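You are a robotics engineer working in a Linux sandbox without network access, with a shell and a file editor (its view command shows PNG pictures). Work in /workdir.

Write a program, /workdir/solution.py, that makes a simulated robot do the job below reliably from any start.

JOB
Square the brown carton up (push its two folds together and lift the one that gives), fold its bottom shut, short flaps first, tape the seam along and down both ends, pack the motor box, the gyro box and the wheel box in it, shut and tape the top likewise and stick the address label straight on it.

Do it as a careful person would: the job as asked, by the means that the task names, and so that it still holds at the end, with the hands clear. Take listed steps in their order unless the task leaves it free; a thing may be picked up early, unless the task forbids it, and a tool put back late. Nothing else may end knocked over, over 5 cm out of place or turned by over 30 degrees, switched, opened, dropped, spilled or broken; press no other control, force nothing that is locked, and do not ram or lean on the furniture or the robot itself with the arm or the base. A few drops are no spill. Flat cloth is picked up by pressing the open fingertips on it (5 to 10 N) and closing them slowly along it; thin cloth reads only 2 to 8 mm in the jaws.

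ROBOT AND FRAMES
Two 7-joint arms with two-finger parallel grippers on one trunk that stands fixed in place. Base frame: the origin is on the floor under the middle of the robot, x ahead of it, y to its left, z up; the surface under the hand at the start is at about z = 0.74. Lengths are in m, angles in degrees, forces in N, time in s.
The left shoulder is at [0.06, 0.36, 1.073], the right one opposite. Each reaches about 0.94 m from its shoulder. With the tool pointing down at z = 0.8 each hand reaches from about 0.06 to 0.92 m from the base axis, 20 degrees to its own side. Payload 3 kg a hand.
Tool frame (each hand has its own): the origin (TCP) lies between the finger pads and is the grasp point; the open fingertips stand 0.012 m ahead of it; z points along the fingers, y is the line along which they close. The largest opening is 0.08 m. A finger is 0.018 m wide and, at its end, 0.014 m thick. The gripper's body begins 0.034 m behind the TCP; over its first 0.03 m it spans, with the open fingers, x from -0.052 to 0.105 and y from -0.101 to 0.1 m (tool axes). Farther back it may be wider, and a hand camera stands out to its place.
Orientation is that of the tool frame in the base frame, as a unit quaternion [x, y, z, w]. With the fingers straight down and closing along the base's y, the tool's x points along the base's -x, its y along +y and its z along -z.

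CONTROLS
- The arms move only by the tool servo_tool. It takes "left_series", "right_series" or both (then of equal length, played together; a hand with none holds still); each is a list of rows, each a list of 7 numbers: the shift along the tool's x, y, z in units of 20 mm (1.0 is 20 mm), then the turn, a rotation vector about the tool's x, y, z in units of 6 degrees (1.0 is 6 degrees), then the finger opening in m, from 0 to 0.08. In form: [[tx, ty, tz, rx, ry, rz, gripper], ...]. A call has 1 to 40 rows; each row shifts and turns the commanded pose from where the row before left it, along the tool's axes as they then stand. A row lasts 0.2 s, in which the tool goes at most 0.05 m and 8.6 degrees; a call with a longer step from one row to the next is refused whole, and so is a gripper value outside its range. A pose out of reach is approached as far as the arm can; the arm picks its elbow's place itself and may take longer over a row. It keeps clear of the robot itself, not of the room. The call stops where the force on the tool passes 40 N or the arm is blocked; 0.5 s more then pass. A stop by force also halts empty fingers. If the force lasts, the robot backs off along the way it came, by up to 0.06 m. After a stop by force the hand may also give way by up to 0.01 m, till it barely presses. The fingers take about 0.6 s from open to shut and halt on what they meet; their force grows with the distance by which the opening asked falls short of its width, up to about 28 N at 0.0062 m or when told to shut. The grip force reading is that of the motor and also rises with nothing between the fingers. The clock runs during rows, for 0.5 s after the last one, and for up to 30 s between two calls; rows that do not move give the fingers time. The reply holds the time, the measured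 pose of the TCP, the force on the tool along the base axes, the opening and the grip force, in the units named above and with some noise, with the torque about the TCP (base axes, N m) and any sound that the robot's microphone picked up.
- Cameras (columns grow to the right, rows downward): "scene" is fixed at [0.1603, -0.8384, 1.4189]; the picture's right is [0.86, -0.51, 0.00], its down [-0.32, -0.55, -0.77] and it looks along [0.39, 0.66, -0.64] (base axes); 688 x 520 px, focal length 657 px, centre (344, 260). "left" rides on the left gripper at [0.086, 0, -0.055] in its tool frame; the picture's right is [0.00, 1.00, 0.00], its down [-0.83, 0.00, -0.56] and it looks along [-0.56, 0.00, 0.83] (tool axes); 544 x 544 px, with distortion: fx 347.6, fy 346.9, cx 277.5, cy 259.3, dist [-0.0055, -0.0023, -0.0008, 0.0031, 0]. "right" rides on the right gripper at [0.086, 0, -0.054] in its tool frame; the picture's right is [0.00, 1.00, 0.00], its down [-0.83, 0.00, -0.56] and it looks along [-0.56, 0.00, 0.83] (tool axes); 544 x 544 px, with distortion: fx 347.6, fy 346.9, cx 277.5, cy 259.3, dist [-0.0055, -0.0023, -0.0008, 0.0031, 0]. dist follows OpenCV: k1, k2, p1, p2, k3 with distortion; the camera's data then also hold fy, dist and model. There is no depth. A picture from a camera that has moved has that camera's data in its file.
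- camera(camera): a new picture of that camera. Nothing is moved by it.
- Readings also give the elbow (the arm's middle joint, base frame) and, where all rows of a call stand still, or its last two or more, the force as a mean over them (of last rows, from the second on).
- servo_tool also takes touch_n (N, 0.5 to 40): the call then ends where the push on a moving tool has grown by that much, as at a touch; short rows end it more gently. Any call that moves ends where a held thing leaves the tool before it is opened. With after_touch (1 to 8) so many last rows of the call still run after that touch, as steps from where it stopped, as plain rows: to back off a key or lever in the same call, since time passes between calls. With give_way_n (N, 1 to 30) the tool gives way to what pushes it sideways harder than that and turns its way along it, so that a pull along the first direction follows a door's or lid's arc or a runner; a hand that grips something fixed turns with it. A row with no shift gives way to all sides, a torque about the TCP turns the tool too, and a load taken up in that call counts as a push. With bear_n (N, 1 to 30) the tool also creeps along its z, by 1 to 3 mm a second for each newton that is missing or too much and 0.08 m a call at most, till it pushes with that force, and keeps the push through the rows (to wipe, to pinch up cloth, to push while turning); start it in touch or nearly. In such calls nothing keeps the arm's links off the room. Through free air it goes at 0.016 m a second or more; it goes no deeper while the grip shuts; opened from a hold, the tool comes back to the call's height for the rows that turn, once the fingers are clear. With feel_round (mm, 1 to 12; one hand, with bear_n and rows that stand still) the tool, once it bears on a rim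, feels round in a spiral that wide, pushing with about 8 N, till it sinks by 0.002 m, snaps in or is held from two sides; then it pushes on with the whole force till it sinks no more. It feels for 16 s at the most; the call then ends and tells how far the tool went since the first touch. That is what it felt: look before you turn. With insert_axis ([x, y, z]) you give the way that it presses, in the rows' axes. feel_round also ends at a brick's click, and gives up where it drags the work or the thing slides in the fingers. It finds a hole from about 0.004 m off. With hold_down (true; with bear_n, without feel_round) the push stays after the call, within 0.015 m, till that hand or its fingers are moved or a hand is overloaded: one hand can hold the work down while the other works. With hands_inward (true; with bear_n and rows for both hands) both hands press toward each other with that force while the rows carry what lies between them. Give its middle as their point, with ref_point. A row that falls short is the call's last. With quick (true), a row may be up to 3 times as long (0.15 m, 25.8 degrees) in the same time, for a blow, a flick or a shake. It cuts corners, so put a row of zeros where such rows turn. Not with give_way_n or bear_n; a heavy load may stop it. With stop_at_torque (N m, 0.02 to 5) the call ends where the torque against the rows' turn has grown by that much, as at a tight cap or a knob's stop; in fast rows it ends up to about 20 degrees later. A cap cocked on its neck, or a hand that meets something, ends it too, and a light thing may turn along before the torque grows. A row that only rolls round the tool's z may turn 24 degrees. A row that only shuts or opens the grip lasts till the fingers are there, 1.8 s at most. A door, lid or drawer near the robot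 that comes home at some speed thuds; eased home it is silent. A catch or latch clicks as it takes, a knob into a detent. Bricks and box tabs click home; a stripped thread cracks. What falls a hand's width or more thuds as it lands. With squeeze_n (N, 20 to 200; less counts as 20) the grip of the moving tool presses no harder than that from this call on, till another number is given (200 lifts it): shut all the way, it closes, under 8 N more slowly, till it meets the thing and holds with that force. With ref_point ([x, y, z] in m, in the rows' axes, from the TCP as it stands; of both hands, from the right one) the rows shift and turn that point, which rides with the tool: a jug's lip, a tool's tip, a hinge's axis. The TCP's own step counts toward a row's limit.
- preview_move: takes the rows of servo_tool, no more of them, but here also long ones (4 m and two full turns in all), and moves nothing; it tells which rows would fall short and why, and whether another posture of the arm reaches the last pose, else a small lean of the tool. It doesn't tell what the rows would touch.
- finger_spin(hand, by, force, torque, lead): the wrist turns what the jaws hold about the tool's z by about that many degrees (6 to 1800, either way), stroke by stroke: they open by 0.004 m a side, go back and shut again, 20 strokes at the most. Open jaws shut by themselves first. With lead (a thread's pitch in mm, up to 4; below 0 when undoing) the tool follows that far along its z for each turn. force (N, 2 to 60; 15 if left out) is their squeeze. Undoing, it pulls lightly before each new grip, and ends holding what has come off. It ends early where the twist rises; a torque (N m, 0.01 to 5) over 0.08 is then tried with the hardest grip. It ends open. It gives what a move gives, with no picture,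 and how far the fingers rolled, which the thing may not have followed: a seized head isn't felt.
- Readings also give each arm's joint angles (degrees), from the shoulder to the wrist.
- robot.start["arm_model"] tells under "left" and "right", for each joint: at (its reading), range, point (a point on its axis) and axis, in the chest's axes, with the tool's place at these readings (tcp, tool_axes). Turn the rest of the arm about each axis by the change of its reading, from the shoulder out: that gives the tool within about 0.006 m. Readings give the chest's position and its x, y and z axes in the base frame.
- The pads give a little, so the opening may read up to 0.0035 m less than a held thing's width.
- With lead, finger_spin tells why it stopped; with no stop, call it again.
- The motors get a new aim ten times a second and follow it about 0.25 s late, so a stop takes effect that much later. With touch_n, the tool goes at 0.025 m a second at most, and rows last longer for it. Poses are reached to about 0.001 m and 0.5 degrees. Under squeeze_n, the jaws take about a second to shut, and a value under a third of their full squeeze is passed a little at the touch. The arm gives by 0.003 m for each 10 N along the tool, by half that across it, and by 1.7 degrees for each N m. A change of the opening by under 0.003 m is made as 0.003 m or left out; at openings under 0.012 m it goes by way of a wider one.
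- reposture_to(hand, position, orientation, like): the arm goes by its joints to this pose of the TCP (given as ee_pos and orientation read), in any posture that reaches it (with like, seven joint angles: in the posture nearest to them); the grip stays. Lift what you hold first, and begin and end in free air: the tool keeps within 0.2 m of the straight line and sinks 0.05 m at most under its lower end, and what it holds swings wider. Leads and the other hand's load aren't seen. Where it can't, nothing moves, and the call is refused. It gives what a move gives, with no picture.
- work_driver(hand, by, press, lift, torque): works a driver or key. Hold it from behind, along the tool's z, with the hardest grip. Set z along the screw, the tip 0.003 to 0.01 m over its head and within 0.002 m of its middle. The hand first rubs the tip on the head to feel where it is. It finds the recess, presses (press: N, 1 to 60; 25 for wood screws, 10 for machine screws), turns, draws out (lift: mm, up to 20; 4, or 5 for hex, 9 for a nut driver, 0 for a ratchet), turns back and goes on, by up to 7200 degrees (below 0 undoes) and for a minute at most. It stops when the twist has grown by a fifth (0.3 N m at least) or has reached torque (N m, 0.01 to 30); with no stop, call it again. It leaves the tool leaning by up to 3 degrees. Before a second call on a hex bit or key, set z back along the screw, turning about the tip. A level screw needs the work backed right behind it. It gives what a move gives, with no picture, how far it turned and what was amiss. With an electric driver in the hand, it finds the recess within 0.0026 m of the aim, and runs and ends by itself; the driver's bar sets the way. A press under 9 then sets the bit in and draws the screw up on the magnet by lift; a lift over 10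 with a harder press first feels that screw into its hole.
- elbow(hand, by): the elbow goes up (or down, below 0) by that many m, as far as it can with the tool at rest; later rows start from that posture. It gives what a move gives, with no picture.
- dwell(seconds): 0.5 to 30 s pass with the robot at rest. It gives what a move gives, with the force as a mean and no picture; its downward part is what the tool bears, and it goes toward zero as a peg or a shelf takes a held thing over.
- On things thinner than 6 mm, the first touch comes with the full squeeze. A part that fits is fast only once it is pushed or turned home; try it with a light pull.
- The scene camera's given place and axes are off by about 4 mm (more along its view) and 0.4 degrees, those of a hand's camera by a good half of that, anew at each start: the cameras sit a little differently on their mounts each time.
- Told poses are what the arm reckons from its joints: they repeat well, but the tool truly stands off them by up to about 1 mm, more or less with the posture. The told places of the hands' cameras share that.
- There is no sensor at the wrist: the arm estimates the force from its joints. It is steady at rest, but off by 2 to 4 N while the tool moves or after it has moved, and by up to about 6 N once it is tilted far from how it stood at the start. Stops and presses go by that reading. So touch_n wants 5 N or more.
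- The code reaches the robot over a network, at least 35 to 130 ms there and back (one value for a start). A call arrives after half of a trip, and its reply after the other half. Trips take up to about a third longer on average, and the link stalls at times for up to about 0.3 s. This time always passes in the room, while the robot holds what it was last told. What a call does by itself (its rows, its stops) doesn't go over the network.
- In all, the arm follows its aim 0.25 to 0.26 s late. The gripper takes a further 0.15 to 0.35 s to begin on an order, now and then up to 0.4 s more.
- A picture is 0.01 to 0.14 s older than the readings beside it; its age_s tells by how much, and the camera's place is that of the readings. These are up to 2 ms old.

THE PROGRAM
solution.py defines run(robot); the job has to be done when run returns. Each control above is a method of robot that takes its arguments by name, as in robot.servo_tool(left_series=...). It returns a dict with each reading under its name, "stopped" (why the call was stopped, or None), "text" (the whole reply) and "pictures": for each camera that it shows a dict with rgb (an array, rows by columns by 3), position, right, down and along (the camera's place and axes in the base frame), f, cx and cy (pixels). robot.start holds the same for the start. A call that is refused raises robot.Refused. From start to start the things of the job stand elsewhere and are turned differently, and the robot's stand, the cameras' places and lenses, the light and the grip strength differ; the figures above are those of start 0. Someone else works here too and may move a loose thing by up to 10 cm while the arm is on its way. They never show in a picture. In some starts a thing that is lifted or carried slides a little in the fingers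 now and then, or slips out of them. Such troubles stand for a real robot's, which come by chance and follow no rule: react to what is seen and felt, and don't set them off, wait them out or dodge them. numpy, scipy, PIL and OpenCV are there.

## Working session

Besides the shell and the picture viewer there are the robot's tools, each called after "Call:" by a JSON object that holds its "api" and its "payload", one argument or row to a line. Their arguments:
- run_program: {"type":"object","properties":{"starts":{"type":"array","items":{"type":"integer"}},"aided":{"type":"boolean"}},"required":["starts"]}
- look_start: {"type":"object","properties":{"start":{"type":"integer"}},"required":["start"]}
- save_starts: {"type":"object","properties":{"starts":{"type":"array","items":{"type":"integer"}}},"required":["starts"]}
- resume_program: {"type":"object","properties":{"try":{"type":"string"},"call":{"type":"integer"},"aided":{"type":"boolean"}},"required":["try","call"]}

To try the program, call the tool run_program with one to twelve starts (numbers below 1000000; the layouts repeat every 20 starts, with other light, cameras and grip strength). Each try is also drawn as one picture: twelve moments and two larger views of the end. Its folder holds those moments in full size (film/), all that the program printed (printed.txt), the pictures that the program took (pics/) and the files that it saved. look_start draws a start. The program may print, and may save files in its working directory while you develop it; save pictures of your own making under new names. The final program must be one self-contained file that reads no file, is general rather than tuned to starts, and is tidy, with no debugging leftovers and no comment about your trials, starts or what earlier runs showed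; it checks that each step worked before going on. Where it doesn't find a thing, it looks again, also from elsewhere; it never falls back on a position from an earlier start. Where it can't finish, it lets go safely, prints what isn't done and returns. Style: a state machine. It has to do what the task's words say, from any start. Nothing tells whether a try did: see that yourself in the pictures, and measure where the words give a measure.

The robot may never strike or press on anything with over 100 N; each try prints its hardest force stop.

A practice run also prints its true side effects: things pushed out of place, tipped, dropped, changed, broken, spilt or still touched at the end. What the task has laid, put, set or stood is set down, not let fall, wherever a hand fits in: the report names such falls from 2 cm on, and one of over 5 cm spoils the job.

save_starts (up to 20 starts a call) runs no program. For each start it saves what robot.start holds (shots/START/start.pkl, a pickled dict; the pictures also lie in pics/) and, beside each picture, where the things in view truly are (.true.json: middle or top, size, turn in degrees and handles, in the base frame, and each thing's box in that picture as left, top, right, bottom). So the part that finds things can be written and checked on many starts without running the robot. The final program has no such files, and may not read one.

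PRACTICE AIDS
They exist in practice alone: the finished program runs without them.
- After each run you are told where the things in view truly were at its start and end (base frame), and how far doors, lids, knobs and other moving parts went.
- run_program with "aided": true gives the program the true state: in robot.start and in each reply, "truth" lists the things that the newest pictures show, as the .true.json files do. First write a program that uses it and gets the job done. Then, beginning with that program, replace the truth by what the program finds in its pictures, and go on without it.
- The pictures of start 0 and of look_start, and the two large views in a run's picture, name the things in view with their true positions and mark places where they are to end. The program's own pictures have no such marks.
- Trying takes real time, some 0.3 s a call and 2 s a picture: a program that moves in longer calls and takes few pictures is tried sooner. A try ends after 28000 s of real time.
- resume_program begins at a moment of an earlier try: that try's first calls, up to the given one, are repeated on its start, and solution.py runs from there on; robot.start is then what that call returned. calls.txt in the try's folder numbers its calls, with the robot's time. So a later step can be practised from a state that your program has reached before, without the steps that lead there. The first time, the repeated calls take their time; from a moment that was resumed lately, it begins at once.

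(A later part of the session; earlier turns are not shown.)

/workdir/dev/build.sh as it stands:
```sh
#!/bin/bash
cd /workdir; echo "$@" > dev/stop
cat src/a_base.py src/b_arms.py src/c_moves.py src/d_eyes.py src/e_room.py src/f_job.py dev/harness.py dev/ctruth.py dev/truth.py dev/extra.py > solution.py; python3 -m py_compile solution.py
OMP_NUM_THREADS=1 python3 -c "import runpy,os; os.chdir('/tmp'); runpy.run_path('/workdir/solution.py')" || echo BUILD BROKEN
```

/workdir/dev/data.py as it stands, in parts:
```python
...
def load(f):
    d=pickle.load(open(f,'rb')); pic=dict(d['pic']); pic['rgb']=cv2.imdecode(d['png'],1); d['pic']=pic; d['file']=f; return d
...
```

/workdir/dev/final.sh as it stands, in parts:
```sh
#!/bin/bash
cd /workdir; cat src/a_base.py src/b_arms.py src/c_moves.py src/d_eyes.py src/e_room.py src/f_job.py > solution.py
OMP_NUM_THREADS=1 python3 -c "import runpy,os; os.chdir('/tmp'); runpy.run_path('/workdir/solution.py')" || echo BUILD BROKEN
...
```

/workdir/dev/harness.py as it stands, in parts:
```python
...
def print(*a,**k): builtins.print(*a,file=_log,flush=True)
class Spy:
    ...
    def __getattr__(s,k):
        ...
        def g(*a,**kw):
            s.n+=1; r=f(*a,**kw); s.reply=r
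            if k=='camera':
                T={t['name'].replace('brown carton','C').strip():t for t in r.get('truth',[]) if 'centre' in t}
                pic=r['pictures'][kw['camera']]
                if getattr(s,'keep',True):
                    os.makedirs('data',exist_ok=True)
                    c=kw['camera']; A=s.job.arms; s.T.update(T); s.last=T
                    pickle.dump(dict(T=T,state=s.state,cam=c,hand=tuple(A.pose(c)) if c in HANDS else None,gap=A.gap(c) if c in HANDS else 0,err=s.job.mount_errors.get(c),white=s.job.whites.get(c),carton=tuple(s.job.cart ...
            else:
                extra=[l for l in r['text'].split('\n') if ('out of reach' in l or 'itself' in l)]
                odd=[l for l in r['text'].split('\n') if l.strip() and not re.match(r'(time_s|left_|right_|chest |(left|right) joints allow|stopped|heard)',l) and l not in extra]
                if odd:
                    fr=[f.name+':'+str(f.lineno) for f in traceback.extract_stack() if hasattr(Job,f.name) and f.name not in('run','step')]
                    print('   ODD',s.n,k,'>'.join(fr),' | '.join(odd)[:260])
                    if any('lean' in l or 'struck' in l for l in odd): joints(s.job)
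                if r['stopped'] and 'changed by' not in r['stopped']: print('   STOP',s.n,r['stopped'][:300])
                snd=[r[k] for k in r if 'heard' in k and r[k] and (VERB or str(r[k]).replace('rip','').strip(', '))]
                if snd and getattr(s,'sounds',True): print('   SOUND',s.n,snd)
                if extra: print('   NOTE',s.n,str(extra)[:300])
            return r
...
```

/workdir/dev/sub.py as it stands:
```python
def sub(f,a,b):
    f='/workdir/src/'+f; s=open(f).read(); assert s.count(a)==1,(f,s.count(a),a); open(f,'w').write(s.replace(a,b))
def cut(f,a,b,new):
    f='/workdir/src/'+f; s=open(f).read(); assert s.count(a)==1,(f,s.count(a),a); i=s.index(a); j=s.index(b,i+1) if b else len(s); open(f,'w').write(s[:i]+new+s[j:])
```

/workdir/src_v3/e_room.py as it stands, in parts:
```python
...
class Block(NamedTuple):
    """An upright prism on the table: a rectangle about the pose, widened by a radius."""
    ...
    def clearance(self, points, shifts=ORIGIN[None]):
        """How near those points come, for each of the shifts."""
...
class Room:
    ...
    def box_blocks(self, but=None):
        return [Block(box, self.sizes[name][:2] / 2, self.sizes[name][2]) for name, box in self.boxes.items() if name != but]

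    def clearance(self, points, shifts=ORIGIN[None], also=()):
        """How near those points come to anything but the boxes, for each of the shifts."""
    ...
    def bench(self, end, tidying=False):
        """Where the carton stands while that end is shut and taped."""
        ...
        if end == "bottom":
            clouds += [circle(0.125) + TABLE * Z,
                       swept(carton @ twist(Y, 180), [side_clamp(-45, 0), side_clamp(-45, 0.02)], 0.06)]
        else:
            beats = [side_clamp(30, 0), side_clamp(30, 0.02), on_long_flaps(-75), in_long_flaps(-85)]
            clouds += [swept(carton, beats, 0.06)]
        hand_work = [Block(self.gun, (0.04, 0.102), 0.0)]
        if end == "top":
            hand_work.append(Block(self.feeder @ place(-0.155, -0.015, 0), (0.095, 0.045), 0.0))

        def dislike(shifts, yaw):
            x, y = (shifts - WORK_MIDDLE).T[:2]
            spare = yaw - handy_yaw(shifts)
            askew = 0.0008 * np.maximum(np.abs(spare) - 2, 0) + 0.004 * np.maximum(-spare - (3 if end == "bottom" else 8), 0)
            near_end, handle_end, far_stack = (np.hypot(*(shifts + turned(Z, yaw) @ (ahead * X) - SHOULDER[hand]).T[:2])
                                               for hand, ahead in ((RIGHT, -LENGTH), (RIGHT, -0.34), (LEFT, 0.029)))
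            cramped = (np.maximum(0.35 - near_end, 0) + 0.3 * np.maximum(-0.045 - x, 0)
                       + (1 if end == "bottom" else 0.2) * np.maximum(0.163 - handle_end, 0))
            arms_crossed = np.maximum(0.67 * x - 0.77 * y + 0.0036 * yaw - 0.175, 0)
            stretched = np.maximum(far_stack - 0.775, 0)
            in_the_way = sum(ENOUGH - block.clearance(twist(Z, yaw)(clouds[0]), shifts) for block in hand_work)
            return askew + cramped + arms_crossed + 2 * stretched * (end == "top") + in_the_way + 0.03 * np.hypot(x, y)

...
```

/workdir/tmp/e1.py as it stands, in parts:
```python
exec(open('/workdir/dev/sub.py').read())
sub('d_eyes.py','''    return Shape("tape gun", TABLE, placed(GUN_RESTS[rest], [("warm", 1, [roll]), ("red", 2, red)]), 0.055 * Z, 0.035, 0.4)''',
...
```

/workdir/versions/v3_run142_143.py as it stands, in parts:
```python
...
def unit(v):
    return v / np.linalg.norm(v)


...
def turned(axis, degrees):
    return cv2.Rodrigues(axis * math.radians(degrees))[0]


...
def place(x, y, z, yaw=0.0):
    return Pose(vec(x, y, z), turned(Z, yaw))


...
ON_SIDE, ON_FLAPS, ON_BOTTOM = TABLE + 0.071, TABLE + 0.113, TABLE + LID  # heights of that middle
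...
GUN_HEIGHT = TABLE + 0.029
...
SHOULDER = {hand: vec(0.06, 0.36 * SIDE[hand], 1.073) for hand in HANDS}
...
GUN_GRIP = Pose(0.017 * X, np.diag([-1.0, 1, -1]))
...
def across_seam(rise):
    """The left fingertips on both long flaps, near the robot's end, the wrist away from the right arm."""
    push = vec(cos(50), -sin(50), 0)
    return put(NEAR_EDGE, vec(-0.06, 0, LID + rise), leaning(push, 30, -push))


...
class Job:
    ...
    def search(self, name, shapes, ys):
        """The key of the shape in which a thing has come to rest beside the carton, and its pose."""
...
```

Call:
{"api": "run_program", "payload": {
  "starts": [263,260,261,253,269,264],
  "aided": true
}}

```text
start 263: the program ran to its end; ended at 1174 s after 573 calls; force stops 1, the hardest at 40 N; side effects: none; picture: runs/145_start263/film.png
truly, at the start (base frame, m): brown carton middle [0.412, -0.197, 0.742], turned -111.0 degrees; motor box middle [0.349, -0.014, 0.758], turned 5.0 degrees; brown carton inside top [0.376, -0.184, 0.811], turned -111.0 degrees; gyro box middle [0.351, 0.104, 0.753], turned -38.0 degrees; wheel box middle [0.46, 0.068, 0.755], turned 69.0 degrees; address label middle [0.558, -0.007, 0.815], turned -116.0 degrees; brown carton back top flap middle [0.438, -0.352, 0.75], turned to 0.0 degrees (shut 90.0, open 0.0); brown carton back wall middle [0.364, -0.324, 0.75], turned to 178.0 degrees (shut 90.0, open 0.0); brown carton back bottom flap middle [0.29, -0.295, 0.75], turned to 0.0 degrees (shut 90.0, open 0.0); brown carton right bottom flap middle [0.284, -0.323, 0.744], turned to -0.0 degrees (shut 90.0, open 0.0); brown carton front top flap middle [0.486, -0.225, 0.742], turned to 0.0 degrees (shut 90.0, open 0.0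); brown carton left top flap middle [0.492, -0.198, 0.748], turned to 0.0 degrees (shut 90.0, open 0.0); red tape gun middle [0.437, -0.499, 0.769], turned -7.0 degrees; brown carton left wall middle [0.422, -0.172, 0.748], turned to 2.0 degrees (shut 90.0, open 0.0); label feeder middle [0.592, -0.024, 0.777], turned -116.0 degrees; brown carton front bottom flap middle [0.338, -0.169, 0.742], turned to 0.0 degrees (shut 90.0, open 0.0)
truly, at the end (base frame, m): brown carton middle [0.458, -0.194, 0.786], turned 27.0 degrees; address label middle [0.473, -0.227, 0.833], turned -62.0 degrees; red tape gun middle [0.434, -0.499, 0.769], turned -7.0 degrees; new propeller middle [0.449, -0.66, 0.765], turned 0.0 degrees; brown carton left top flap middle [0.434, -0.284, 0.827], turned to 89.8 degrees (shut 90.0, open 0.0); brown carton back top flap middle [0.506, -0.286, 0.831], turned to 89.9 degrees (shut 90.0, open 0.0); brown carton back wall middle [0.521, -0.317, 0.786], turned to 90.1 degrees (shut 90.0, open 0.0); brown carton left wall middle [0.403, -0.3, 0.786], turned to 89.9 degrees (shut 90.0, open 0.0); brown carton front top flap middle [0.473, -0.224, 0.831], turned to 90.2 degrees (shut 90.0, open 0.0); brown carton right top flap middle [0.545, -0.227, 0.827], turned to 89.8 degrees (shut 90.0, open 0.0); thick washer middle [0.354, -0.752, 0.751], turned 90.0 degrees; label feeder middle [0.592, -0.024, 0.777], turned -116.0 degrees; knurled nut middle [0.354, -0.804, 0.753], turned 90.0 degrees; brown carton right wall middle [0.576, -0.211, 0.786], turned to 89.9 degrees (shut 90.0, open 0.0)
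truly, parts that move: brown carton back top flap turns from 90 (shut) to 0 (open) degrees: 0 at the start, -84.4 to 90.4 on the way, 89.9 at the end; brown carton back wall turns from 90 (shut) to 0 (open) degrees: 178 at the start, 45.5 to 178 on the way, 90.1 at the end; brown carton back bottom flap turns from 90 (shut) to 0 (open) degrees: 0 at the start, -1.5 to 91.9 on the way, 90 at the end; brown carton right bottom flap turns from 90 (shut) to 0 (open) degrees: -0 at the start, -0 to 151.4 on the way, 89.7 at the end; brown carton front top flap turns from 90 (shut) to 0 (open) degrees: 0 at the start, -84.4 to 90.4 on the way, 90.2 at the end; brown carton left top flap turns from 90 (shut) to 0 (open) degrees: 0 at the start, 0 to 103.7 on the way, 89.8 at the end; brown carton left wall turns from 90 (shut) to 0 (open) degrees: 2 at the start, 2 to 134.5 on the way, 89.9 at the end; brown carton front bottom flap turns from 90 (shut) to 0 (open) degrees: 0 at the start, 0 to 91.9 on the way, 90 at the end

start 260: the program ran to its end; ended at 1095 s after 547 calls; force stops 2, the hardest at 40 N; side effects: none; picture: runs/145_start260/film.png
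truly, at the start (base frame, m): brown carton middle [0.479, -0.247, 0.742], turned -110.0 degrees; motor box middle [0.318, -0.075, 0.758], turned 129.0 degrees; brown carton inside top [0.443, -0.234, 0.811], turned -110.0 degrees; gyro box middle [0.344, 0.023, 0.753], turned 149.0 degrees; wheel box middle [0.497, -0.043, 0.755], turned 80.0 degrees; address label middle [0.575, -0.051, 0.815], turned -88.0 degrees; label feeder middle [0.613, -0.049, 0.777], turned -88.0 degrees; red tape gun middle [0.544, -0.534, 0.769], turned -4.0 degrees; brown carton back top flap middle [0.507, -0.401, 0.75], turned to 0.0 degrees (shut 90.0, open 0.0); brown carton right top flap middle [0.494, -0.426, 0.744], turned to -0.0 degrees (shut 90.0, open 0.0); brown carton back wall middle [0.433, -0.374, 0.75], turned to 178.0 degrees (shut 90.0, open 0.0); brown carton right wall middle [0.423, -0.4, 0.744], turned to 2.0 degrees (shut 90.0, open 0.0); brown carton left bottom flap middle [0.418, -0.195, 0.748], turned to 0.0 degrees (shut 90.0, open 0.0); brown carton left wall middle [0.488, -0.221, 0.748], turned to 2.0 degrees (shut 90.0, open 0.0); brown carton right bottom flap middle [0.352, -0.374, 0.744], turned to -0.0 degrees (shut 90.0, open 0.0); brown carton back bottom flap middle [0.358, -0.347, 0.75], turned to 0.0 degrees (shut 90.0, open 0.0)
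truly, at the end (base frame, m): brown carton middle [0.453, -0.205, 0.786], turned 29.0 degrees; address label middle [0.466, -0.239, 0.833], turned -61.0 degrees; red tape gun middle [0.542, -0.524, 0.769], turned -18.0 degrees; brown carton left top flap middle [0.432, -0.295, 0.827], turned to 89.8 degrees (shut 90.0, open 0.0); brown carton back top flap middle [0.505, -0.295, 0.831], turned to 89.9 degrees (shut 90.0, open 0.0); brown carton back wall middle [0.522, -0.325, 0.786], turned to 91.5 degrees (shut 90.0, open 0.0); brown carton left wall middle [0.402, -0.312, 0.786], turned to 88.5 degrees (shut 90.0, open 0.0); new propeller middle [0.449, -0.71, 0.765], turned 0.0 degrees; brown carton front top flap middle [0.469, -0.235, 0.831], turned to 90.2 degrees (shut 90.0, open 0.0); brown carton right top flap middle [0.542, -0.236, 0.827], turned to 89.8 degrees (shut 90.0, open 0.0); yellow video lead middle [0.63, 0.375, 0.743]; brown carton right wall middle [0.572, -0.219, 0.786], turned to 88.5 degrees (shut 90.0, open 0.0); thick washer middle [0.354, -0.802, 0.751], turned 90.0 degrees
truly, parts that move: brown carton back top flap turns from 90 (shut) to 0 (open) degrees: 0 at the start, -84.3 to 90.4 on the way, 89.9 at the end; brown carton right top flap turns from 90 (shut) to 0 (open) degrees: -0 at the start, -0 to 101.9 on the way, 89.8 at the end; brown carton back wall turns from 90 (shut) to 0 (open) degrees: 178 at the start, 45.7 to 178 on the way, 91.5 at the end; brown carton right wall turns from 90 (shut) to 0 (open) degrees: 2 at the start, 2 to 134.3 on the way, 88.5 at the end; brown carton left bottom flap turns from 90 (shut) to 0 (open) degrees: 0 at the start, 0 to 156 on the way, 89.7 at the end; brown carton left wall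 turns from 90 (shut) to 0 (open) degrees: 2 at the start, 2 to 134.3 on the way, 88.5 at the end; brown carton right bottom flap turns from 90 (shut) to 0 (open) degrees: -0 at the start, -0 to 155.1 on the way, 89.7 at the end; brown carton back bottom flap turns from 90 (shut) to 0 (open) degrees: 0 at the start, -1.6 to 90.4 on the way, 90.1 at the end

start 261: the program ran to its end; ended at 1014 s after 475 calls; force stops 0; side effects: none; picture: runs/145_start261/film.png
truly, at the start (base frame, m): brown carton middle [0.47, -0.267, 0.742], turned -1.0 degrees; motor box middle [0.328, -0.058, 0.758], turned 0.0 degrees; brown carton inside top [0.469, -0.306, 0.811], turned -1.0 degrees; gyro box middle [0.294, 0.057, 0.753], turned -123.0 degrees; wheel box middle [0.472, -0.012, 0.755], turned -122.0 degrees; address label middle [0.593, -0.069, 0.815], turned -91.0 degrees; brown carton left bottom flap middle [0.441, -0.342, 0.748], turned to 0.0 degrees (shut 90.0, open 0.0); brown carton front bottom flap middle [0.468, -0.346, 0.742], turned to 0.0 degrees (shut 90.0, open 0.0); label feeder middle [0.631, -0.069, 0.777], turned -91.0 degrees; brown carton left wall middle [0.442, -0.267, 0.748], turned to 2.0 degrees (shut 90.0, open 0.0); brown carton left top flap middle [0.443, -0.192, 0.748], turned to 0.0 degrees (shut 90.0, open 0.0); brown carton front top flap middle [0.471, -0.188, 0.742], turned to 0.0 degrees (shut 90.0, open 0.0); brown carton back bottom flap middle [0.603, -0.349, 0.75], turned to 0.0 degrees (shut 90.0, open 0.0); red tape gun middle [0.541, -0.554, 0.769], turned 10.0 degrees; brown carton back wall middle [0.605, -0.27, 0.75], turned to 178.0 degrees (shut 90.0, open 0.0); brown carton back top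 flap middle [0.606, -0.19, 0.75], turned to 0.0 degrees (shut 90.0, open 0.0)
truly, at the end (base frame, m): brown carton middle [0.452, -0.204, 0.786], turned 28.0 degrees; address label middle [0.467, -0.238, 0.833], turned -61.0 degrees; red tape gun middle [0.547, -0.55, 0.769], turned 10.0 degrees; brown carton left top flap middle [0.432, -0.293, 0.827], turned to 89.8 degrees (shut 90.0, open 0.0); brown carton back top flap middle [0.505, -0.294, 0.831], turned to 89.9 degrees (shut 90.0, open 0.0); brown carton back wall middle [0.522, -0.324, 0.786], turned to 91.6 degrees (shut 90.0, open 0.0); brown carton left wall middle [0.402, -0.31, 0.786], turned to 88.4 degrees (shut 90.0, open 0.0); new propeller middle [0.449, -0.71, 0.765], turned 0.0 degrees; brown carton front top flap middle [0.469, -0.234, 0.831], turned to 90.1 degrees (shut 90.0, open 0.0); brown carton right top flap middle [0.542, -0.235, 0.827], turned to 89.8 degrees (shut 90.0, open 0.0); yellow video lead middle [0.63, 0.375, 0.743]; thick washer middle [0.354, -0.802, 0.751], turned 90.0 degrees; brown carton right wall middle [0.572, -0.218, 0.786], turned to 88.4 degrees (shut 90.0, open 0.0)
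truly, parts that move: brown carton left bottom flap turns from 90 (shut) to 0 (open) degrees: 0 at the start, 0 to 155 on the way, 89.7 at the end; brown carton front bottom flap turns from 90 (shut) to 0 (open) degrees: 0 at the start, 0 to 90.5 on the way, 90 at the end; brown carton left wall turns from 90 (shut) to 0 (open) degrees: 2 at the start, 2 to 133.8 on the way, 88.4 at the end; brown carton left top flap turns from 90 (shut) to 0 (open) degrees: 0 at the start, 0 to 97.9 on the way, 89.8 at the end; brown carton front top flap turns from 90 (shut) to 0 (open) degrees: 0 at the start, -84.3 to 90.4 on the way, 90.1 at the end; brown carton back bottom flap turns from 90 (shut) to 0 (open) degrees: 0 at the start, -1.6 to 90.4 on the way, 90 at the end; brown carton back wall turns from 90 (shut) to 0 (open) degrees: 178 at the start, 46.2 to 178 on the way, 91.6 at the end; brown carton back top flap turns from 90 (shut) to 0 (open) degrees: 0 at the start, -84 to 90.4 on the way, 89.9 at the end

start 253: the program ran to its end; ended at 1099 s after 532 calls; force stops 1, the hardest at 40 N; side effects: none; picture: runs/145_start253/film.png
truly, at the start (base frame, m): brown carton middle [0.519, -0.193, 0.742], turned -117.0 degrees; motor box middle [0.322, -0.079, 0.758], turned -124.0 degrees; brown carton inside top [0.485, -0.175, 0.811], turned -117.0 degrees; gyro box middle [0.306, 0.072, 0.753], turned 11.0 degrees; wheel box middle [0.467, 0.066, 0.755], turned -70.0 degrees; address label middle [0.584, 0.052, 0.815], turned -103.0 degrees; label feeder middle [0.621, 0.043, 0.777], turned -103.0 degrees; brown carton back top flap middle [0.528, -0.349, 0.75], turned to 0.0 degrees (shut 90.0, open 0.0); red tape gun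 middle [0.49, -0.524, 0.769], turned -9.0 degrees; brown carton back wall middle [0.457, -0.313, 0.75], turned to 178.0 degrees (shut 90.0, open 0.0); carton leaflet middle [0.803, -0.317, 0.873], turned -92.0 degrees; brown carton front top flap middle [0.59, -0.229, 0.742], turned to 0.0 degrees (shut 90.0, open 0.0); brown carton left top flap middle [0.599, -0.203, 0.748], turned to 0.0 degrees (shut 90.0, open 0.0); brown carton back bottom flap middle [0.387, -0.276, 0.75], turned to 0.0 degrees (shut 90.0, open 0.0); brown carton left wall middle [0.532, -0.168, 0.748], turned to 2.0 degrees (shut 90.0, open 0.0); brown carton left bottom flap middle [0.465, -0.134, 0.748], turned to 0.0 degrees (shut 90.0, open 0.0)
truly, at the end (base frame, m): brown carton middle [0.453, -0.104, 0.786], turned 23.0 degrees; address label middle [0.466, -0.14, 0.833], turned -66.0 degrees; red tape gun middle [0.503, -0.524, 0.769], turned -8.0 degrees; new propeller middle [0.449, -0.66, 0.765], turned 0.0 degrees; label feeder middle [0.621, 0.043, 0.777], turned -103.0 degrees; brown carton back top flap middle [0.497, -0.199, 0.831], turned to 89.8 degrees (shut 90.0, open 0.0); thick washer middle [0.354, -0.752, 0.751], turned 90.0 degrees; brown carton left top flap middle [0.424, -0.191, 0.827], turned to 89.9 degrees (shut 90.0, open 0.0); brown carton back wall middle [0.51, -0.231, 0.786], turned to 91.4 degrees (shut 90.0, open 0.0); yellow video lead middle [0.63, 0.425, 0.743]; brown carton left wall middle [0.393, -0.205, 0.786], turned to 88.6 degrees (shut 90.0, open 0.0); knurled nut middle [0.354, -0.804, 0.753], turned 90.0 degrees
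truly, parts that move: brown carton back top flap turns from 90 (shut) to 0 (open) degrees: 0 at the start, -85.2 to 90.4 on the way, 89.8 at the end; brown carton back wall turns from 90 (shut) to 0 (open) degrees: 178 at the start, 45.9 to 178 on the way, 91.4 at the end; brown carton front top flap turns from 90 (shut) to 0 (open) degrees: 0 at the start, -84.3 to 90.4 on the way, 90.2 at the end; brown carton left top flap turns from 90 (shut) to 0 (open) degrees: 0 at the start, 0 to 103.9 on the way, 89.9 at the end; brown carton back bottom flap turns from 90 (shut) to 0 (open) degrees: 0 at the start, -1.5 to 90.4 on the way, 90 at the end; brown carton left wall turns from 90 (shut) to 0 (open) degrees: 2 at the start, 2 to 134.1 on the way, 88.6 at the end; brown carton left bottom flap turns from 90 (shut) to 0 (open) degrees: 0 at the start, 0 to 156 on the way, 89.7 at the end; brown carton front bottom flap turns from 90 (shut) to 0 (open) degrees: 0 at the start, 0 to 90.5 on the way, 90 at the end

start 269: the program ran to its end; ended at 1035 s after 477 calls; force stops 2, the hardest at 40 N; side effects: none; picture: runs/145_start269/film.png
truly, at the start (base frame, m): brown carton middle [0.391, -0.061, 0.742], turned -82.0 degrees; motor box middle [0.33, 0.179, 0.758], turned -30.0 degrees; brown carton inside top [0.353, -0.067, 0.811], turned -82.0 degrees; gyro box middle [0.378, 0.26, 0.753], turned 171.0 degrees; wheel box middle [0.455, 0.127, 0.755], turned 27.0 degrees; address label middle [0.579, 0.188, 0.815], turned -115.0 degrees; brown carton back top flap middle [0.487, -0.185, 0.75], turned to 0.0 degrees (shut 90.0, open 0.0); brown carton right top flap middle [0.487, -0.213, 0.744], turned to -0.0 degrees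 (shut 90.0, open 0.0); brown carton back wall middle [0.409, -0.195, 0.75], turned to 178.0 degrees (shut 90.0, open 0.0); label feeder middle [0.613, 0.172, 0.777], turned -115.0 degrees; brown carton right wall middle [0.412, -0.223, 0.744], turned to 2.0 degrees (shut 90.0, open 0.0); brown carton front top flap middle [0.469, -0.051, 0.742], turned to 0.0 degrees (shut 90.0, open 0.0); brown carton left top flap middle [0.462, -0.024, 0.748], turned to 0.0 degrees (shut 90.0, open 0.0); red tape gun middle [0.54, -0.335, 0.769], turned 1.0 degrees; brown carton left wall middle [0.387, -0.034, 0.748], turned to 2.0 degrees (shut 90.0, open 0.0); brown carton back bottom flap middle [0.33, -0.206, 0.75], turned to 0.0 degrees (shut 90.0, open 0.0)
truly, at the end (base frame, m): brown carton middle [0.448, 0.003, 0.786], turned 25.0 degrees; address label middle [0.461, -0.031, 0.833], turned -64.0 degrees; new propeller middle [0.449, -0.51, 0.765], turned 0.0 degrees; thick washer middle [0.354, -0.602, 0.751], turned 90.0 degrees; knurled nut middle [0.354, -0.654, 0.753], turned 90.0 degrees; brown carton front top flap middle [0.463, -0.028, 0.831], turned to 90.2 degrees (shut 90.0, open 0.0); spinner cone middle [0.354, -0.714, 0.771], turned 90.0 degrees; red tape gun middle [0.53, -0.334, 0.769], turned 2.0 degrees; brown carton right top flap middle [0.536, -0.033, 0.827], turned to 89.9 degrees (shut 90.0, open 0.0); brown carton right wall middle [0.567, -0.017, 0.786], turned to 88.6 degrees (shut 90.0, open 0.0); brown carton left top flap middle [0.423, -0.085, 0.827], turned to 89.9 degrees (shut 90.0, open 0.0); brown carton back top flap middle [0.496, -0.09, 0.831], turned to 89.9 degrees (shut 90.0, open 0.0); broken propeller middle [0.671, -0.673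, 0.745], turned -82.0 degrees
truly, parts that move: brown carton back top flap turns from 90 (shut) to 0 (open) degrees: 0 at the start, -84.9 to 90.4 on the way, 89.9 at the end; brown carton right top flap turns from 90 (shut) to 0 (open) degrees: -0 at the start, -0 to 101.8 on the way, 89.9 at the end; brown carton back wall turns from 90 (shut) to 0 (open) degrees: 178 at the start, 46.4 to 178 on the way, 91.4 at the end; brown carton right wall turns from 90 (shut) to 0 (open) degrees: 2 at the start, 2 to 133.6 on the way, 88.6 at the end; brown carton front top flap turns from 90 (shut) to 0 (open) degrees: 0 at the start, -84.8 to 90.4 on the way, 90.2 at the end; brown carton left top flap turns from 90 (shut) to 0 (open) degrees: 0 at the start, 0 to 101.9 on the way, 89.9 at the end; brown carton left wall turns from 90 (shut) to 0 (open) degrees: 2 at the start, 2 to 133.6 on the way, 88.6 at the end; brown carton back bottom flap turns from 90 (shut) to 0 (open) degrees: 0 at the start, -1.6 to 90.5 on the way, 90 at the end

start 264: the program ran to its end; ended at 1017 s after 486 calls; force stops 0; side effects: none; picture: runs/145_start264/film.png
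truly, at the start (base frame, m): brown carton middle [0.567, -0.225, 0.742], turned 3.0 degrees; motor box middle [0.533, 0.113, 0.758], turned 100.0 degrees; brown carton inside top [0.569, -0.264, 0.811], turned 3.0 degrees; gyro box middle [0.774, 0.15, 0.753], turned 80.0 degrees; wheel box middle [0.549, -0.044, 0.755], turned -82.0 degrees; address label middle [0.743, 0.022, 0.815], turned -113.0 degrees; brown carton left bottom flap middle [0.543, -0.302, 0.748], turned to 0.0 degrees (shut 90.0, open 0.0); brown carton front bottom flap middle [0.571, -0.304, 0.742], turned to 0.0 degrees (shut 90.0, open 0.0); brown carton left wall middle [0.539, -0.226, 0.748], turned to 2.0 degrees (shut 90.0, open 0.0); brown carton left top flap middle [0.535, -0.151, 0.748], turned to 0.0 degrees (shut 90.0, open 0.0); brown carton back bottom flap middle [0.706, -0.297, 0.75], turned to 0.0 degrees (shut 90.0, open 0.0); brown carton front top flap middle [0.563, -0.146, 0.742], turned to 0.0 degrees (shut 90.0, open 0.0); red tape gun middle [0.667, -0.449, 0.769], turned 15.0 degrees; brown carton back wall middle [0.701, -0.218, 0.75], turned to 178.0 degrees (shut 90.0, open 0.0); brown carton back top flap middle [0.697, -0.139, 0.75], turned to 0.0 degrees (shut 90.0, open 0.0); label feeder middle [0.778, 0.007, 0.777], turned -113.0 degrees
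truly, at the end (base frame, m): brown carton middle [0.525, -0.099, 0.786], turned 14.0 degrees; address label middle [0.537, -0.135, 0.833], turned -75.0 degrees; new propeller middle [0.599, -0.61, 0.765], turned 0.0 degrees; thick washer middle [0.504, -0.702, 0.751], turned 90.0 degrees; red tape gun middle [0.653, -0.454, 0.769], turned 16.0 degrees; knurled nut middle [0.504, -0.754, 0.753], turned 90.0 degrees; brown carton back top flap middle [0.553, -0.2, 0.831], turned to 89.9 degrees (shut 90.0, open 0.0); brown carton left top flap middle [0.482, -0.181, 0.827], turned to 89.8 degrees (shut 90.0, open 0.0); brown carton back wall middle [0.562, -0.233, 0.786], turned to 91.5 degrees (shut 90.0, open 0.0); spinner cone middle [0.504, -0.814, 0.771], turned 90.0 degrees; brown carton left wall middle [0.449, -0.19, 0.786], turned to 88.5 degrees (shut 90.0, open 0.0)
truly, parts that move: brown carton left bottom flap turns from 90 (shut) to 0 (open) degrees: 0 at the start, 0 to 156.9 on the way, 89.7 at the end; brown carton front bottom flap turns from 90 (shut) to 0 (open) degrees: 0 at the start, 0 to 90.5 on the way, 90 at the end; brown carton left wall turns from 90 (shut) to 0 (open) degrees: 2 at the start, 2 to 133.7 on the way, 88.5 at the end; brown carton left top flap turns from 90 (shut) to 0 (open) degrees: 0 at the start, 0 to 99.9 on the way, 89.8 at the end; brown carton back bottom flap turns from 90 (shut) to 0 (open) degrees: 0 at the start, -1.6 to 90.4 on the way, 90 at the end; brown carton front top flap turns from 90 (shut) to 0 (open) degrees: 0 at the start, -84.5 to 90.4 on the way, 90.2 at the end; brown carton back wall turns from 90 (shut) to 0 (open) degrees: 178 at the start, 46.3 to 178 on the way, 91.5 at the end; brown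 carton back top flap turns from 90 (shut) to 0 (open) degrees: 0 at the start, -84.5 to 90.4 on the way, 89.9 at the end
```

```bash
cd /workdir && cp versions/v3_run142_143.py solution.py; for d in runs/145_*; do echo "## $d"; grep -c ODD $d/log.txt; grep -A2 "ODD.*lean\|ODD.*struck" $d/log.txt | grep "ODD.*lean\|ODD.*struck\|elbow" | cut -c1-210; done | head -90; echo; cat runs/145_*/log.txt | grep ODD | grep -v lean | cut -d' ' -f8- | sed 's/[0-9.]\+/N/g' | sort | uniq -c | sort -rn | head -12 | cut -c1-220
```

```text
## runs/145_start253
359
## runs/145_start260
377
## runs/145_start261
0
## runs/145_start263
438
   ODD 183 servo_tool take_gun:1934 the right forearm leant on something, up to 23 N | stops so far: 2, the hardest at 40 N
      l [ 43  44  23  86 -58  39  76] elbow [0.24 0.15 1.25]
      r [-52 -22  32 136   7  74 -26] elbow [ 0.06 -0.29  1.39]
   ODD 187 dwell  the right forearm leant on something, up to 5 N | stops so far: 2, the hardest at 40 N
      l [ 44  44  22  86 -58  40  77] elbow [0.24 0.15 1.25]
      r [-58   0  34 161   1  20 -16] elbow [ 0.13 -0.39  1.39]
   ODD 188 servo_tool take_gun:1933>see:1660>seek:1656>look:1621 the right forearm leant on something, up to 5 N | stops so far: 2, the hardest at 40 N
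      l [ 44  44  22  86 -58  40  77] elbow [0.24 0.15 1.25]
      r [-58   0  34 161   1  20 -16] elbow [ 0.13 -0.39  1.39]
   ODD 279 servo_tool tape:2418>tape:1954>roll_tape_on:1977 the right upper arm leant on something, up to 9 N | stops so far: 2, the hardest at 40 N
      l [  4  33  42 121 -42   8   9] elbow [0.28 0.29 1.31]
      r [-68  -8  49 149  55 118 -22] elbow [ 0.12 -0.35  1.39]
## runs/145_start264
0
## runs/145_start269
385

   1555 stops so far: N, the hardest at N N
```

```bash
cd /workdir && sed 's/ | stops so far.*//' runs/145_start263/log.txt | grep -v "ODD.*stops so far" | awk '/== hold_shut/{f=1} f{print} /== turn_over/{exit}' | cut -c1-230 | head -70; cat dev/extra.py | head -40; cat dev/hint 2>/dev/null; ls runs/145_start263/ck_1[5-9]* runs/145_start263/ck_2[0-9]*
```

```text
== hold_shut call 166 t=353
   171 carton at 0.511 -0.276 28 flaps 72 74 54 54 (93 90 51 51) err   0.1   1.2   0.7 sh 88.3 q0.94
   178 carton at 0.509 -0.277 26 flaps 90 90 90 90 (97 93 91 90) err  -1.5   2.9  -0.7 sh 88.2 q0.92
== take_gun call 179 t=381
   182 tape gun at 0.382 -0.509 -8  q0.93
   ODD 183 servo_tool take_gun:1934 the right forearm leant on something, up to 23 N
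      l [ 43  44  23  86 -58  39  76] elbow [0.24 0.15 1.25]
      r [-52 -22  32 136   7  74 -26] elbow [ 0.06 -0.29  1.39]
   STOP 183 stopped in row 8 (right hand): the arm was blocked (forearm on the other arm); the commanded pose is now the measured one
take_gun: a move was stopped in row 8 (right hand): the arm was blocked (forearm on the other arm)
  186 t=390  l[0.459 -0.305 0.915] F[2 2 3] g59.8 j4=86| r[0.399 -0.513 0.847] F[0 0 2] g49.6 j4=161|  bbf=89.9 fbf=88.6 lbf=93.5 rbf=90.4 rw=88.3 | C [0.483, -0.215, 0.853] yaw -153.0 tilt 90
      l [ 44  44  22  86 -58  40  77] elbow [0.24 0.15 1.25]
      r [-58   0  34 161   1  20 -16] elbow [ 0.13 -0.39  1.39]
   ODD 187 dwell  the right forearm leant on something, up to 5 N
      l [ 44  44  22  86 -58  40  77] elbow [0.24 0.15 1.25]
      r [-58   0  34 161   1  20 -16] elbow [ 0.13 -0.39  1.39]
== take_gun call 187 t=392
   ODD 188 servo_tool take_gun:1933>see:1660>seek:1656>look:1621 the right forearm leant on something, up to 5 N
      l [ 44  44  22  86 -58  40  77] elbow [0.24 0.15 1.25]
      r [-58   0  34 161   1  20 -16] elbow [ 0.13 -0.39  1.39]
   190 tape gun at 0.382 -0.509 -8  q0.94
   193 tape gun at 0.384 -0.510 -8 err   1.5   0.6   0.1 q0.86
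   NOTE 194 ['right hand out of reach, approached as far as the arm can: row 1 (row 1: the arm would meet the other arm; short by 0.006 m and 0.0 degrees)']
   NOTE 195 ['right hand out of reach, approached as far as the arm can: row 1 (row 1: the arm would meet the other arm; short by 0.017 m and 0.0 degrees)']
take_gun: the right hand fell short
  198 t=402  l[0.458 -0.306 0.917] F[0 1 5] g59.8 j4=86| r[0.398 -0.511 0.835] F[-0 0 2] g49.6 j4=157|  bbf=87.4 fbf=86.9 rbf=90.4 rw=88.3 | C [0.483, -0.216, 0.853] yaw -153.0 tilt 90
      l [ 43  44  23  86 -58  39  76] elbow [0.24 0.15 1.25]
      r [-113  -26  101  157   57   31  -56] elbow [ 0.19 -0.25  1.35]
== put_gun_back call 199 t=404
   NOTE 200 ['left hand out of reach, approached as far as the arm can: row 1 (row 1: the arm would meet the other arm; short by 0.042 m and 0.0 degrees)']
   205 tape gun at 0.382 -0.509 -8 err  -1.4   0.9   0.0 q0.93
== check_tape call 206 t=414
   211 carton at 0.513 -0.181 24 flaps 90 90 74 90 (93 90 53 53) err   0.4   2.9   0.6 sh 90.0 q0.63
   216 carton at 0.514 -0.183 23 flaps 90 90 56 80 (93 90 53 53) err   0.1   0.6   0.2 sh 90.0 q0.95
   221 taped False
   226 taped False
   231 taped False
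check_tape: the tape does not hold the seam from end to end
  234 t=441  l[0.583 -0.023 1.078] F[1 1 -0] g79.9 j4=99| r[0.446 -0.344 1.081] F[0 1 -1] g79.6 j4=149|  bbf=53.3 fbf=53.4 lbf=93.4 lw=90 rbf=90.3 | C [0.487, -0.12, 0.853] yaw -157.0 tilt 90
      l [ 13  17  20  99  18  64 -89] elbow [0.21 0.3  1.35]
      r [ -52  -43   40  149   50   74 -105] elbow [-0.   -0.2   1.35]
== hold_shut call 235 t=442
   240 carton at 0.514 -0.183 23 flaps 90 90 50 56 (93 90 53 53) err  -0.1   0.7   0.2 sh 90.0 q0.95
   248 carton at 0.512 -0.185 23 flaps 90 90 90 90 (110 110 92 92) err  -1.6   3.3  -0.3 sh 89.9 q0.92
== take_gun call 249 t=472
   252 tape gun at 0.382 -0.509 -8  q0.93
   255 tape gun at 0.384 -0.509 -8 err   0.8   0.5   0.2 q0.85
== tape call 259 t=491
      r [grip force] 29.3
   in hand red [-0.  -0.8  1.5] 1.6 q0.82 
   ODD 279 servo_tool tape:2418>tape:1954>roll_tape_on:1977 the right upper arm leant on something, up to 9 N
      l [  4  33  42 121 -42   8   9] elbow [0.28 0.29 1.31]
      r [-68  -8  49 149  55 118 -22] elbow [ 0.12 -0.35  1.39]
   SOUND 284 ['snap']
   roller skew 0 slid 2.0 gap 24.5
== put_gun_back call 287 t=551
   gun in hand [-6.  0. -1.] [-5.  0.  0.]
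   299 tape gun at 0.381 -0.509 -8 err  -1.5   0.6   0.4 q0.94
== check_tape call 300 t=581
   305 carton at 0.515 -0.183 24 flaps 90 90 90 90 (104 104 91 91) err  -0.0   1.3   0.6 sh 89.9 q0.92
   310 taped True
== turn_over call 311 t=594
_take=Job.tape
def tape(self):
    print('      r [grip force]',self.arms.reading['right_finger_force']); return _take(self)
Job.tape=tape
runs/145_start263/ck_152_fold_long_flaps.pkl
runs/145_start263/ck_166_hold_shut.pkl
runs/145_start263/ck_179_take_gun.pkl
runs/145_start263/ck_187_take_gun.pkl
runs/145_start263/ck_199_put_gun_back.pkl
runs/145_start263/ck_206_check_tape.pkl
runs/145_start263/ck_235_hold_shut.pkl
runs/145_start263/ck_249_take_gun.pkl
runs/145_start263/ck_259_tape.pkl
runs/145_start263/ck_287_put_gun_back.pkl
```

```bash
cd /workdir && cat > dev/wrists.py <<'P'
import runpy,glob,re,sys,numpy as np
G=runpy.run_path('/workdir/versions/v3_run142_143.py'); globals().update(G)
rows=[]
for d in sorted(sum([glob.glob('/workdir/runs/%s_*/log.txt'%r) for r in sys.argv[1:]],[])):
    L=open(d).read().split('\n'); car=None; end='bottom'; take=False
    for l in L:
        if l.startswith('== splay'): end='top'
        m=re.search(r'carton at (\S+) (\S+) (\S+) flaps',l)
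        if m: car=list(map(float,m.groups()))
        if l.startswith('=='): take=l.startswith('== take_gun')
        m=re.search(r'tape gun at (\S+) (\S+) (\S+)',l)
        if m and take and car:
            g=list(map(float,m.groups())); take=False
            c=place(car[0],car[1],ON_FLAPS if end=='bottom' else ON_BOTTOM,car[2]); gun=place(g[0],g[1],GUN_HEIGHT,g[2])
            lw=(c@across_seam(0))(-0.3*Z); rw=(gun@GUN_GRIP)(-0.3*Z); rw=rw+0.088*unit((SHOULDER[RIGHT]-rw)*(X+Y))
            rows.append((np.linalg.norm((lw-rw)[:2]),d.split('/')[3],end,car,g))
rows.sort(key=lambda r:r[0])
for r in rows[:22]: print('%.3f'%r[0],*r[1:])
print(len(rows),np.percentile([r[0] for r in rows],[25,50,75]))
P
python3 dev/wrists.py 138 141 145
```

```text
0.232 145_start263 bottom [0.509, -0.277, 26.0] [0.382, -0.509, -8.0]
0.232 145_start263 bottom [0.509, -0.277, 26.0] [0.382, -0.509, -8.0]
0.245 141_start243 top [0.491, -0.26, 27.0] [0.38, -0.508, -7.0]
0.253 145_start263 top [0.487, -0.254, 27.0] [0.381, -0.509, -8.0]
0.282 141_start243 bottom [0.561, -0.311, 3.0] [0.383, -0.51, -7.0]
0.296 141_start240 top [0.489, -0.272, 29.0] [0.491, -0.547, -4.0]
0.306 141_start240 bottom [0.535, -0.26, 24.0] [0.49, -0.548, -4.0]
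0.308 145_start260 top [0.483, -0.265, 29.0] [0.492, -0.551, -3.0]
0.309 141_start234 bottom [0.492, -0.11, 23.0] [0.418, -0.374, -7.0]
0.315 138_start231 bottom [0.55, -0.236, 10.0] [0.401, -0.495, 2.0]
0.316 145_start260 bottom [0.536, -0.257, 22.0] [0.492, -0.55, -3.0]
0.321 141_start241 top [0.489, -0.268, 29.0] [0.487, -0.581, 11.0]
0.327 138_start231 top [0.495, -0.198, 17.0] [0.397, -0.493, 2.0]
0.330 145_start261 top [0.483, -0.263, 28.0] [0.494, -0.576, 10.0]
0.331 145_start261 bottom [0.536, -0.266, 21.0] [0.491, -0.579, 10.0]
0.334 145_start263 bottom [0.512, -0.185, 23.0] [0.382, -0.509, -8.0]
0.336 141_start234 top [0.47, -0.087, 22.0] [0.415, -0.372, -7.0]
0.340 141_start241 bottom [0.552, -0.267, 17.0] [0.491, -0.58, 10.0]
0.344 141_start235 top [0.468, -0.149, 16.0] [0.394, -0.443, -6.0]
0.344 141_start236 top [0.504, -0.145, 19.0] [0.478, -0.434, -5.0]
0.344 141_start237 top [0.521, -0.157, 16.0] [0.487, -0.439, -11.0]
0.348 141_start235 bottom [0.503, -0.141, 17.0] [0.399, -0.445, -6.0]
62 [0.33485797 0.36169493 0.38612591]
```

```bash
cd /workdir && python3 - <<'P'
exec(open('/workdir/dev/sub.py').read())
sub('e_room.py','''            hand_work.append(Block(self.feeder @ place(-0.155, -0.015, 0), (0.095, 0.045), 0.0))
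''','''            hand_work.append(Block(self.feeder @ place(-0.155, -0.015, 0), (0.095, 0.045), 0.0))
        left_wrist, gun_grip = across_seam(0)(-0.3 * Z), (self.gun @ GUN_GRIP).p
        right_wrist = gun_grip + 0.088 * unit((SHOULDER[RIGHT] - gun_grip) * (X + Y))
''')
sub('e_room.py','''            arms_crossed = np.maximum(0.67 * x - 0.77 * y + 0.0036 * yaw - 0.175, 0)
''','''            wrists_apart = np.hypot(*(shifts + turned(Z, yaw) @ left_wrist - right_wrist).T[:2])
            arms_crossed = (np.maximum(0.67 * x - 0.77 * y + 0.0036 * yaw - 0.175, 0)
                            + np.maximum((0.275 if end == "bottom" else 0.255) - wrists_apart, 0))
''')
P
cat src/[a-f]_*.py > tmp/new.py
cat > dev/benches.py <<'P'
import runpy,glob,pickle,sys,numpy as np
from collections import Counter
Gs=[runpy.run_path(f) for f in('/workdir/versions/v3_run142_143.py','/workdir/tmp/new.py')]
def unplain(o,G):
    if type(o) is tuple and len(o)==3 and isinstance(o[0],str):
        if o[0]=='__pose__': return G['Pose'](o[1],o[2])
        if o[0]=='__obj__': x=object.__new__(G[o[1]]); x.__dict__.update(unplain(o[2],G)); return x
    if isinstance(o,Counter): return o
    if isinstance(o,dict): return {k:unplain(v,G) for k,v in o.items()}
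    if type(o) in(list,tuple): return type(o)(unplain(v,G) for v in o)
    return o
same=0
for d in sorted(sum([glob.glob('/workdir/runs/%s_*'%r) for r in sys.argv[1:]],[])):
    for st,end,tidy in(('make_room','bottom',True),('make_room','top',True),('turn_to_bench','bottom',False),('turn_over','top',False)):
        f=sorted(glob.glob(d+'/ck_*_%s.pkl'%st))
        if not f: continue
        c=pickle.load(open(f[0],'rb')); out=[]
        for G in Gs:
            room=unplain(c['job'],G)['room']; p=room.bench(end,tidy); w=p.way[0]
            clear=room.clearance(p.points)[0]; cb=min([b.clearance(p.points)[0] for b in room.box_blocks()] or [1])
            out.append('%.2f %.2f %2.0f s%.3f c%.3f b%.3f'%(w.p[0],w.p[1],w.yaw,p.score,clear,cb))
        if out[0]!=out[1]: print(d[14:],st,end,'|',out[0],'->',out[1])
        else: same+=1
print('unchanged',same)
P
OMP_NUM_THREADS=1 python3 dev/benches.py 138 141 145
```

```text
141_start243 make_room top | 0.49 -0.26 27 s-0.007 c0.011 b0.020 -> 0.49 -0.25 27 s-0.008 c0.010 b0.020
141_start243 turn_over top | 0.49 -0.26 27 s-0.007 c0.010 b0.020 -> 0.49 -0.25 27 s-0.008 c0.010 b0.020
145_start263 make_room bottom | 0.51 -0.28 27 s0.004 c0.020 b0.020 -> 0.56 -0.31  3 s0.003 c0.008 b0.020
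145_start263 make_room top | 0.49 -0.26 27 s-0.009 c0.008 b0.020 -> 0.47 -0.19 27 s-0.009 c0.009 b0.013
145_start263 turn_to_bench bottom | 0.51 -0.28 27 s0.004 c0.020 b0.020 -> 0.56 -0.31  3 s0.003 c0.008 b0.020
145_start263 turn_over top | 0.49 -0.26 27 s-0.009 c0.008 b0.020 -> 0.47 -0.19 27 s-0.009 c0.009 b0.013
unchanged 113
```

```bash
cd /workdir && sed -i "s/|stopped|heard)'/|stopped|heard|stops so far)'/" dev/harness.py && bash dev/build.sh
```

```text
(no output)
```

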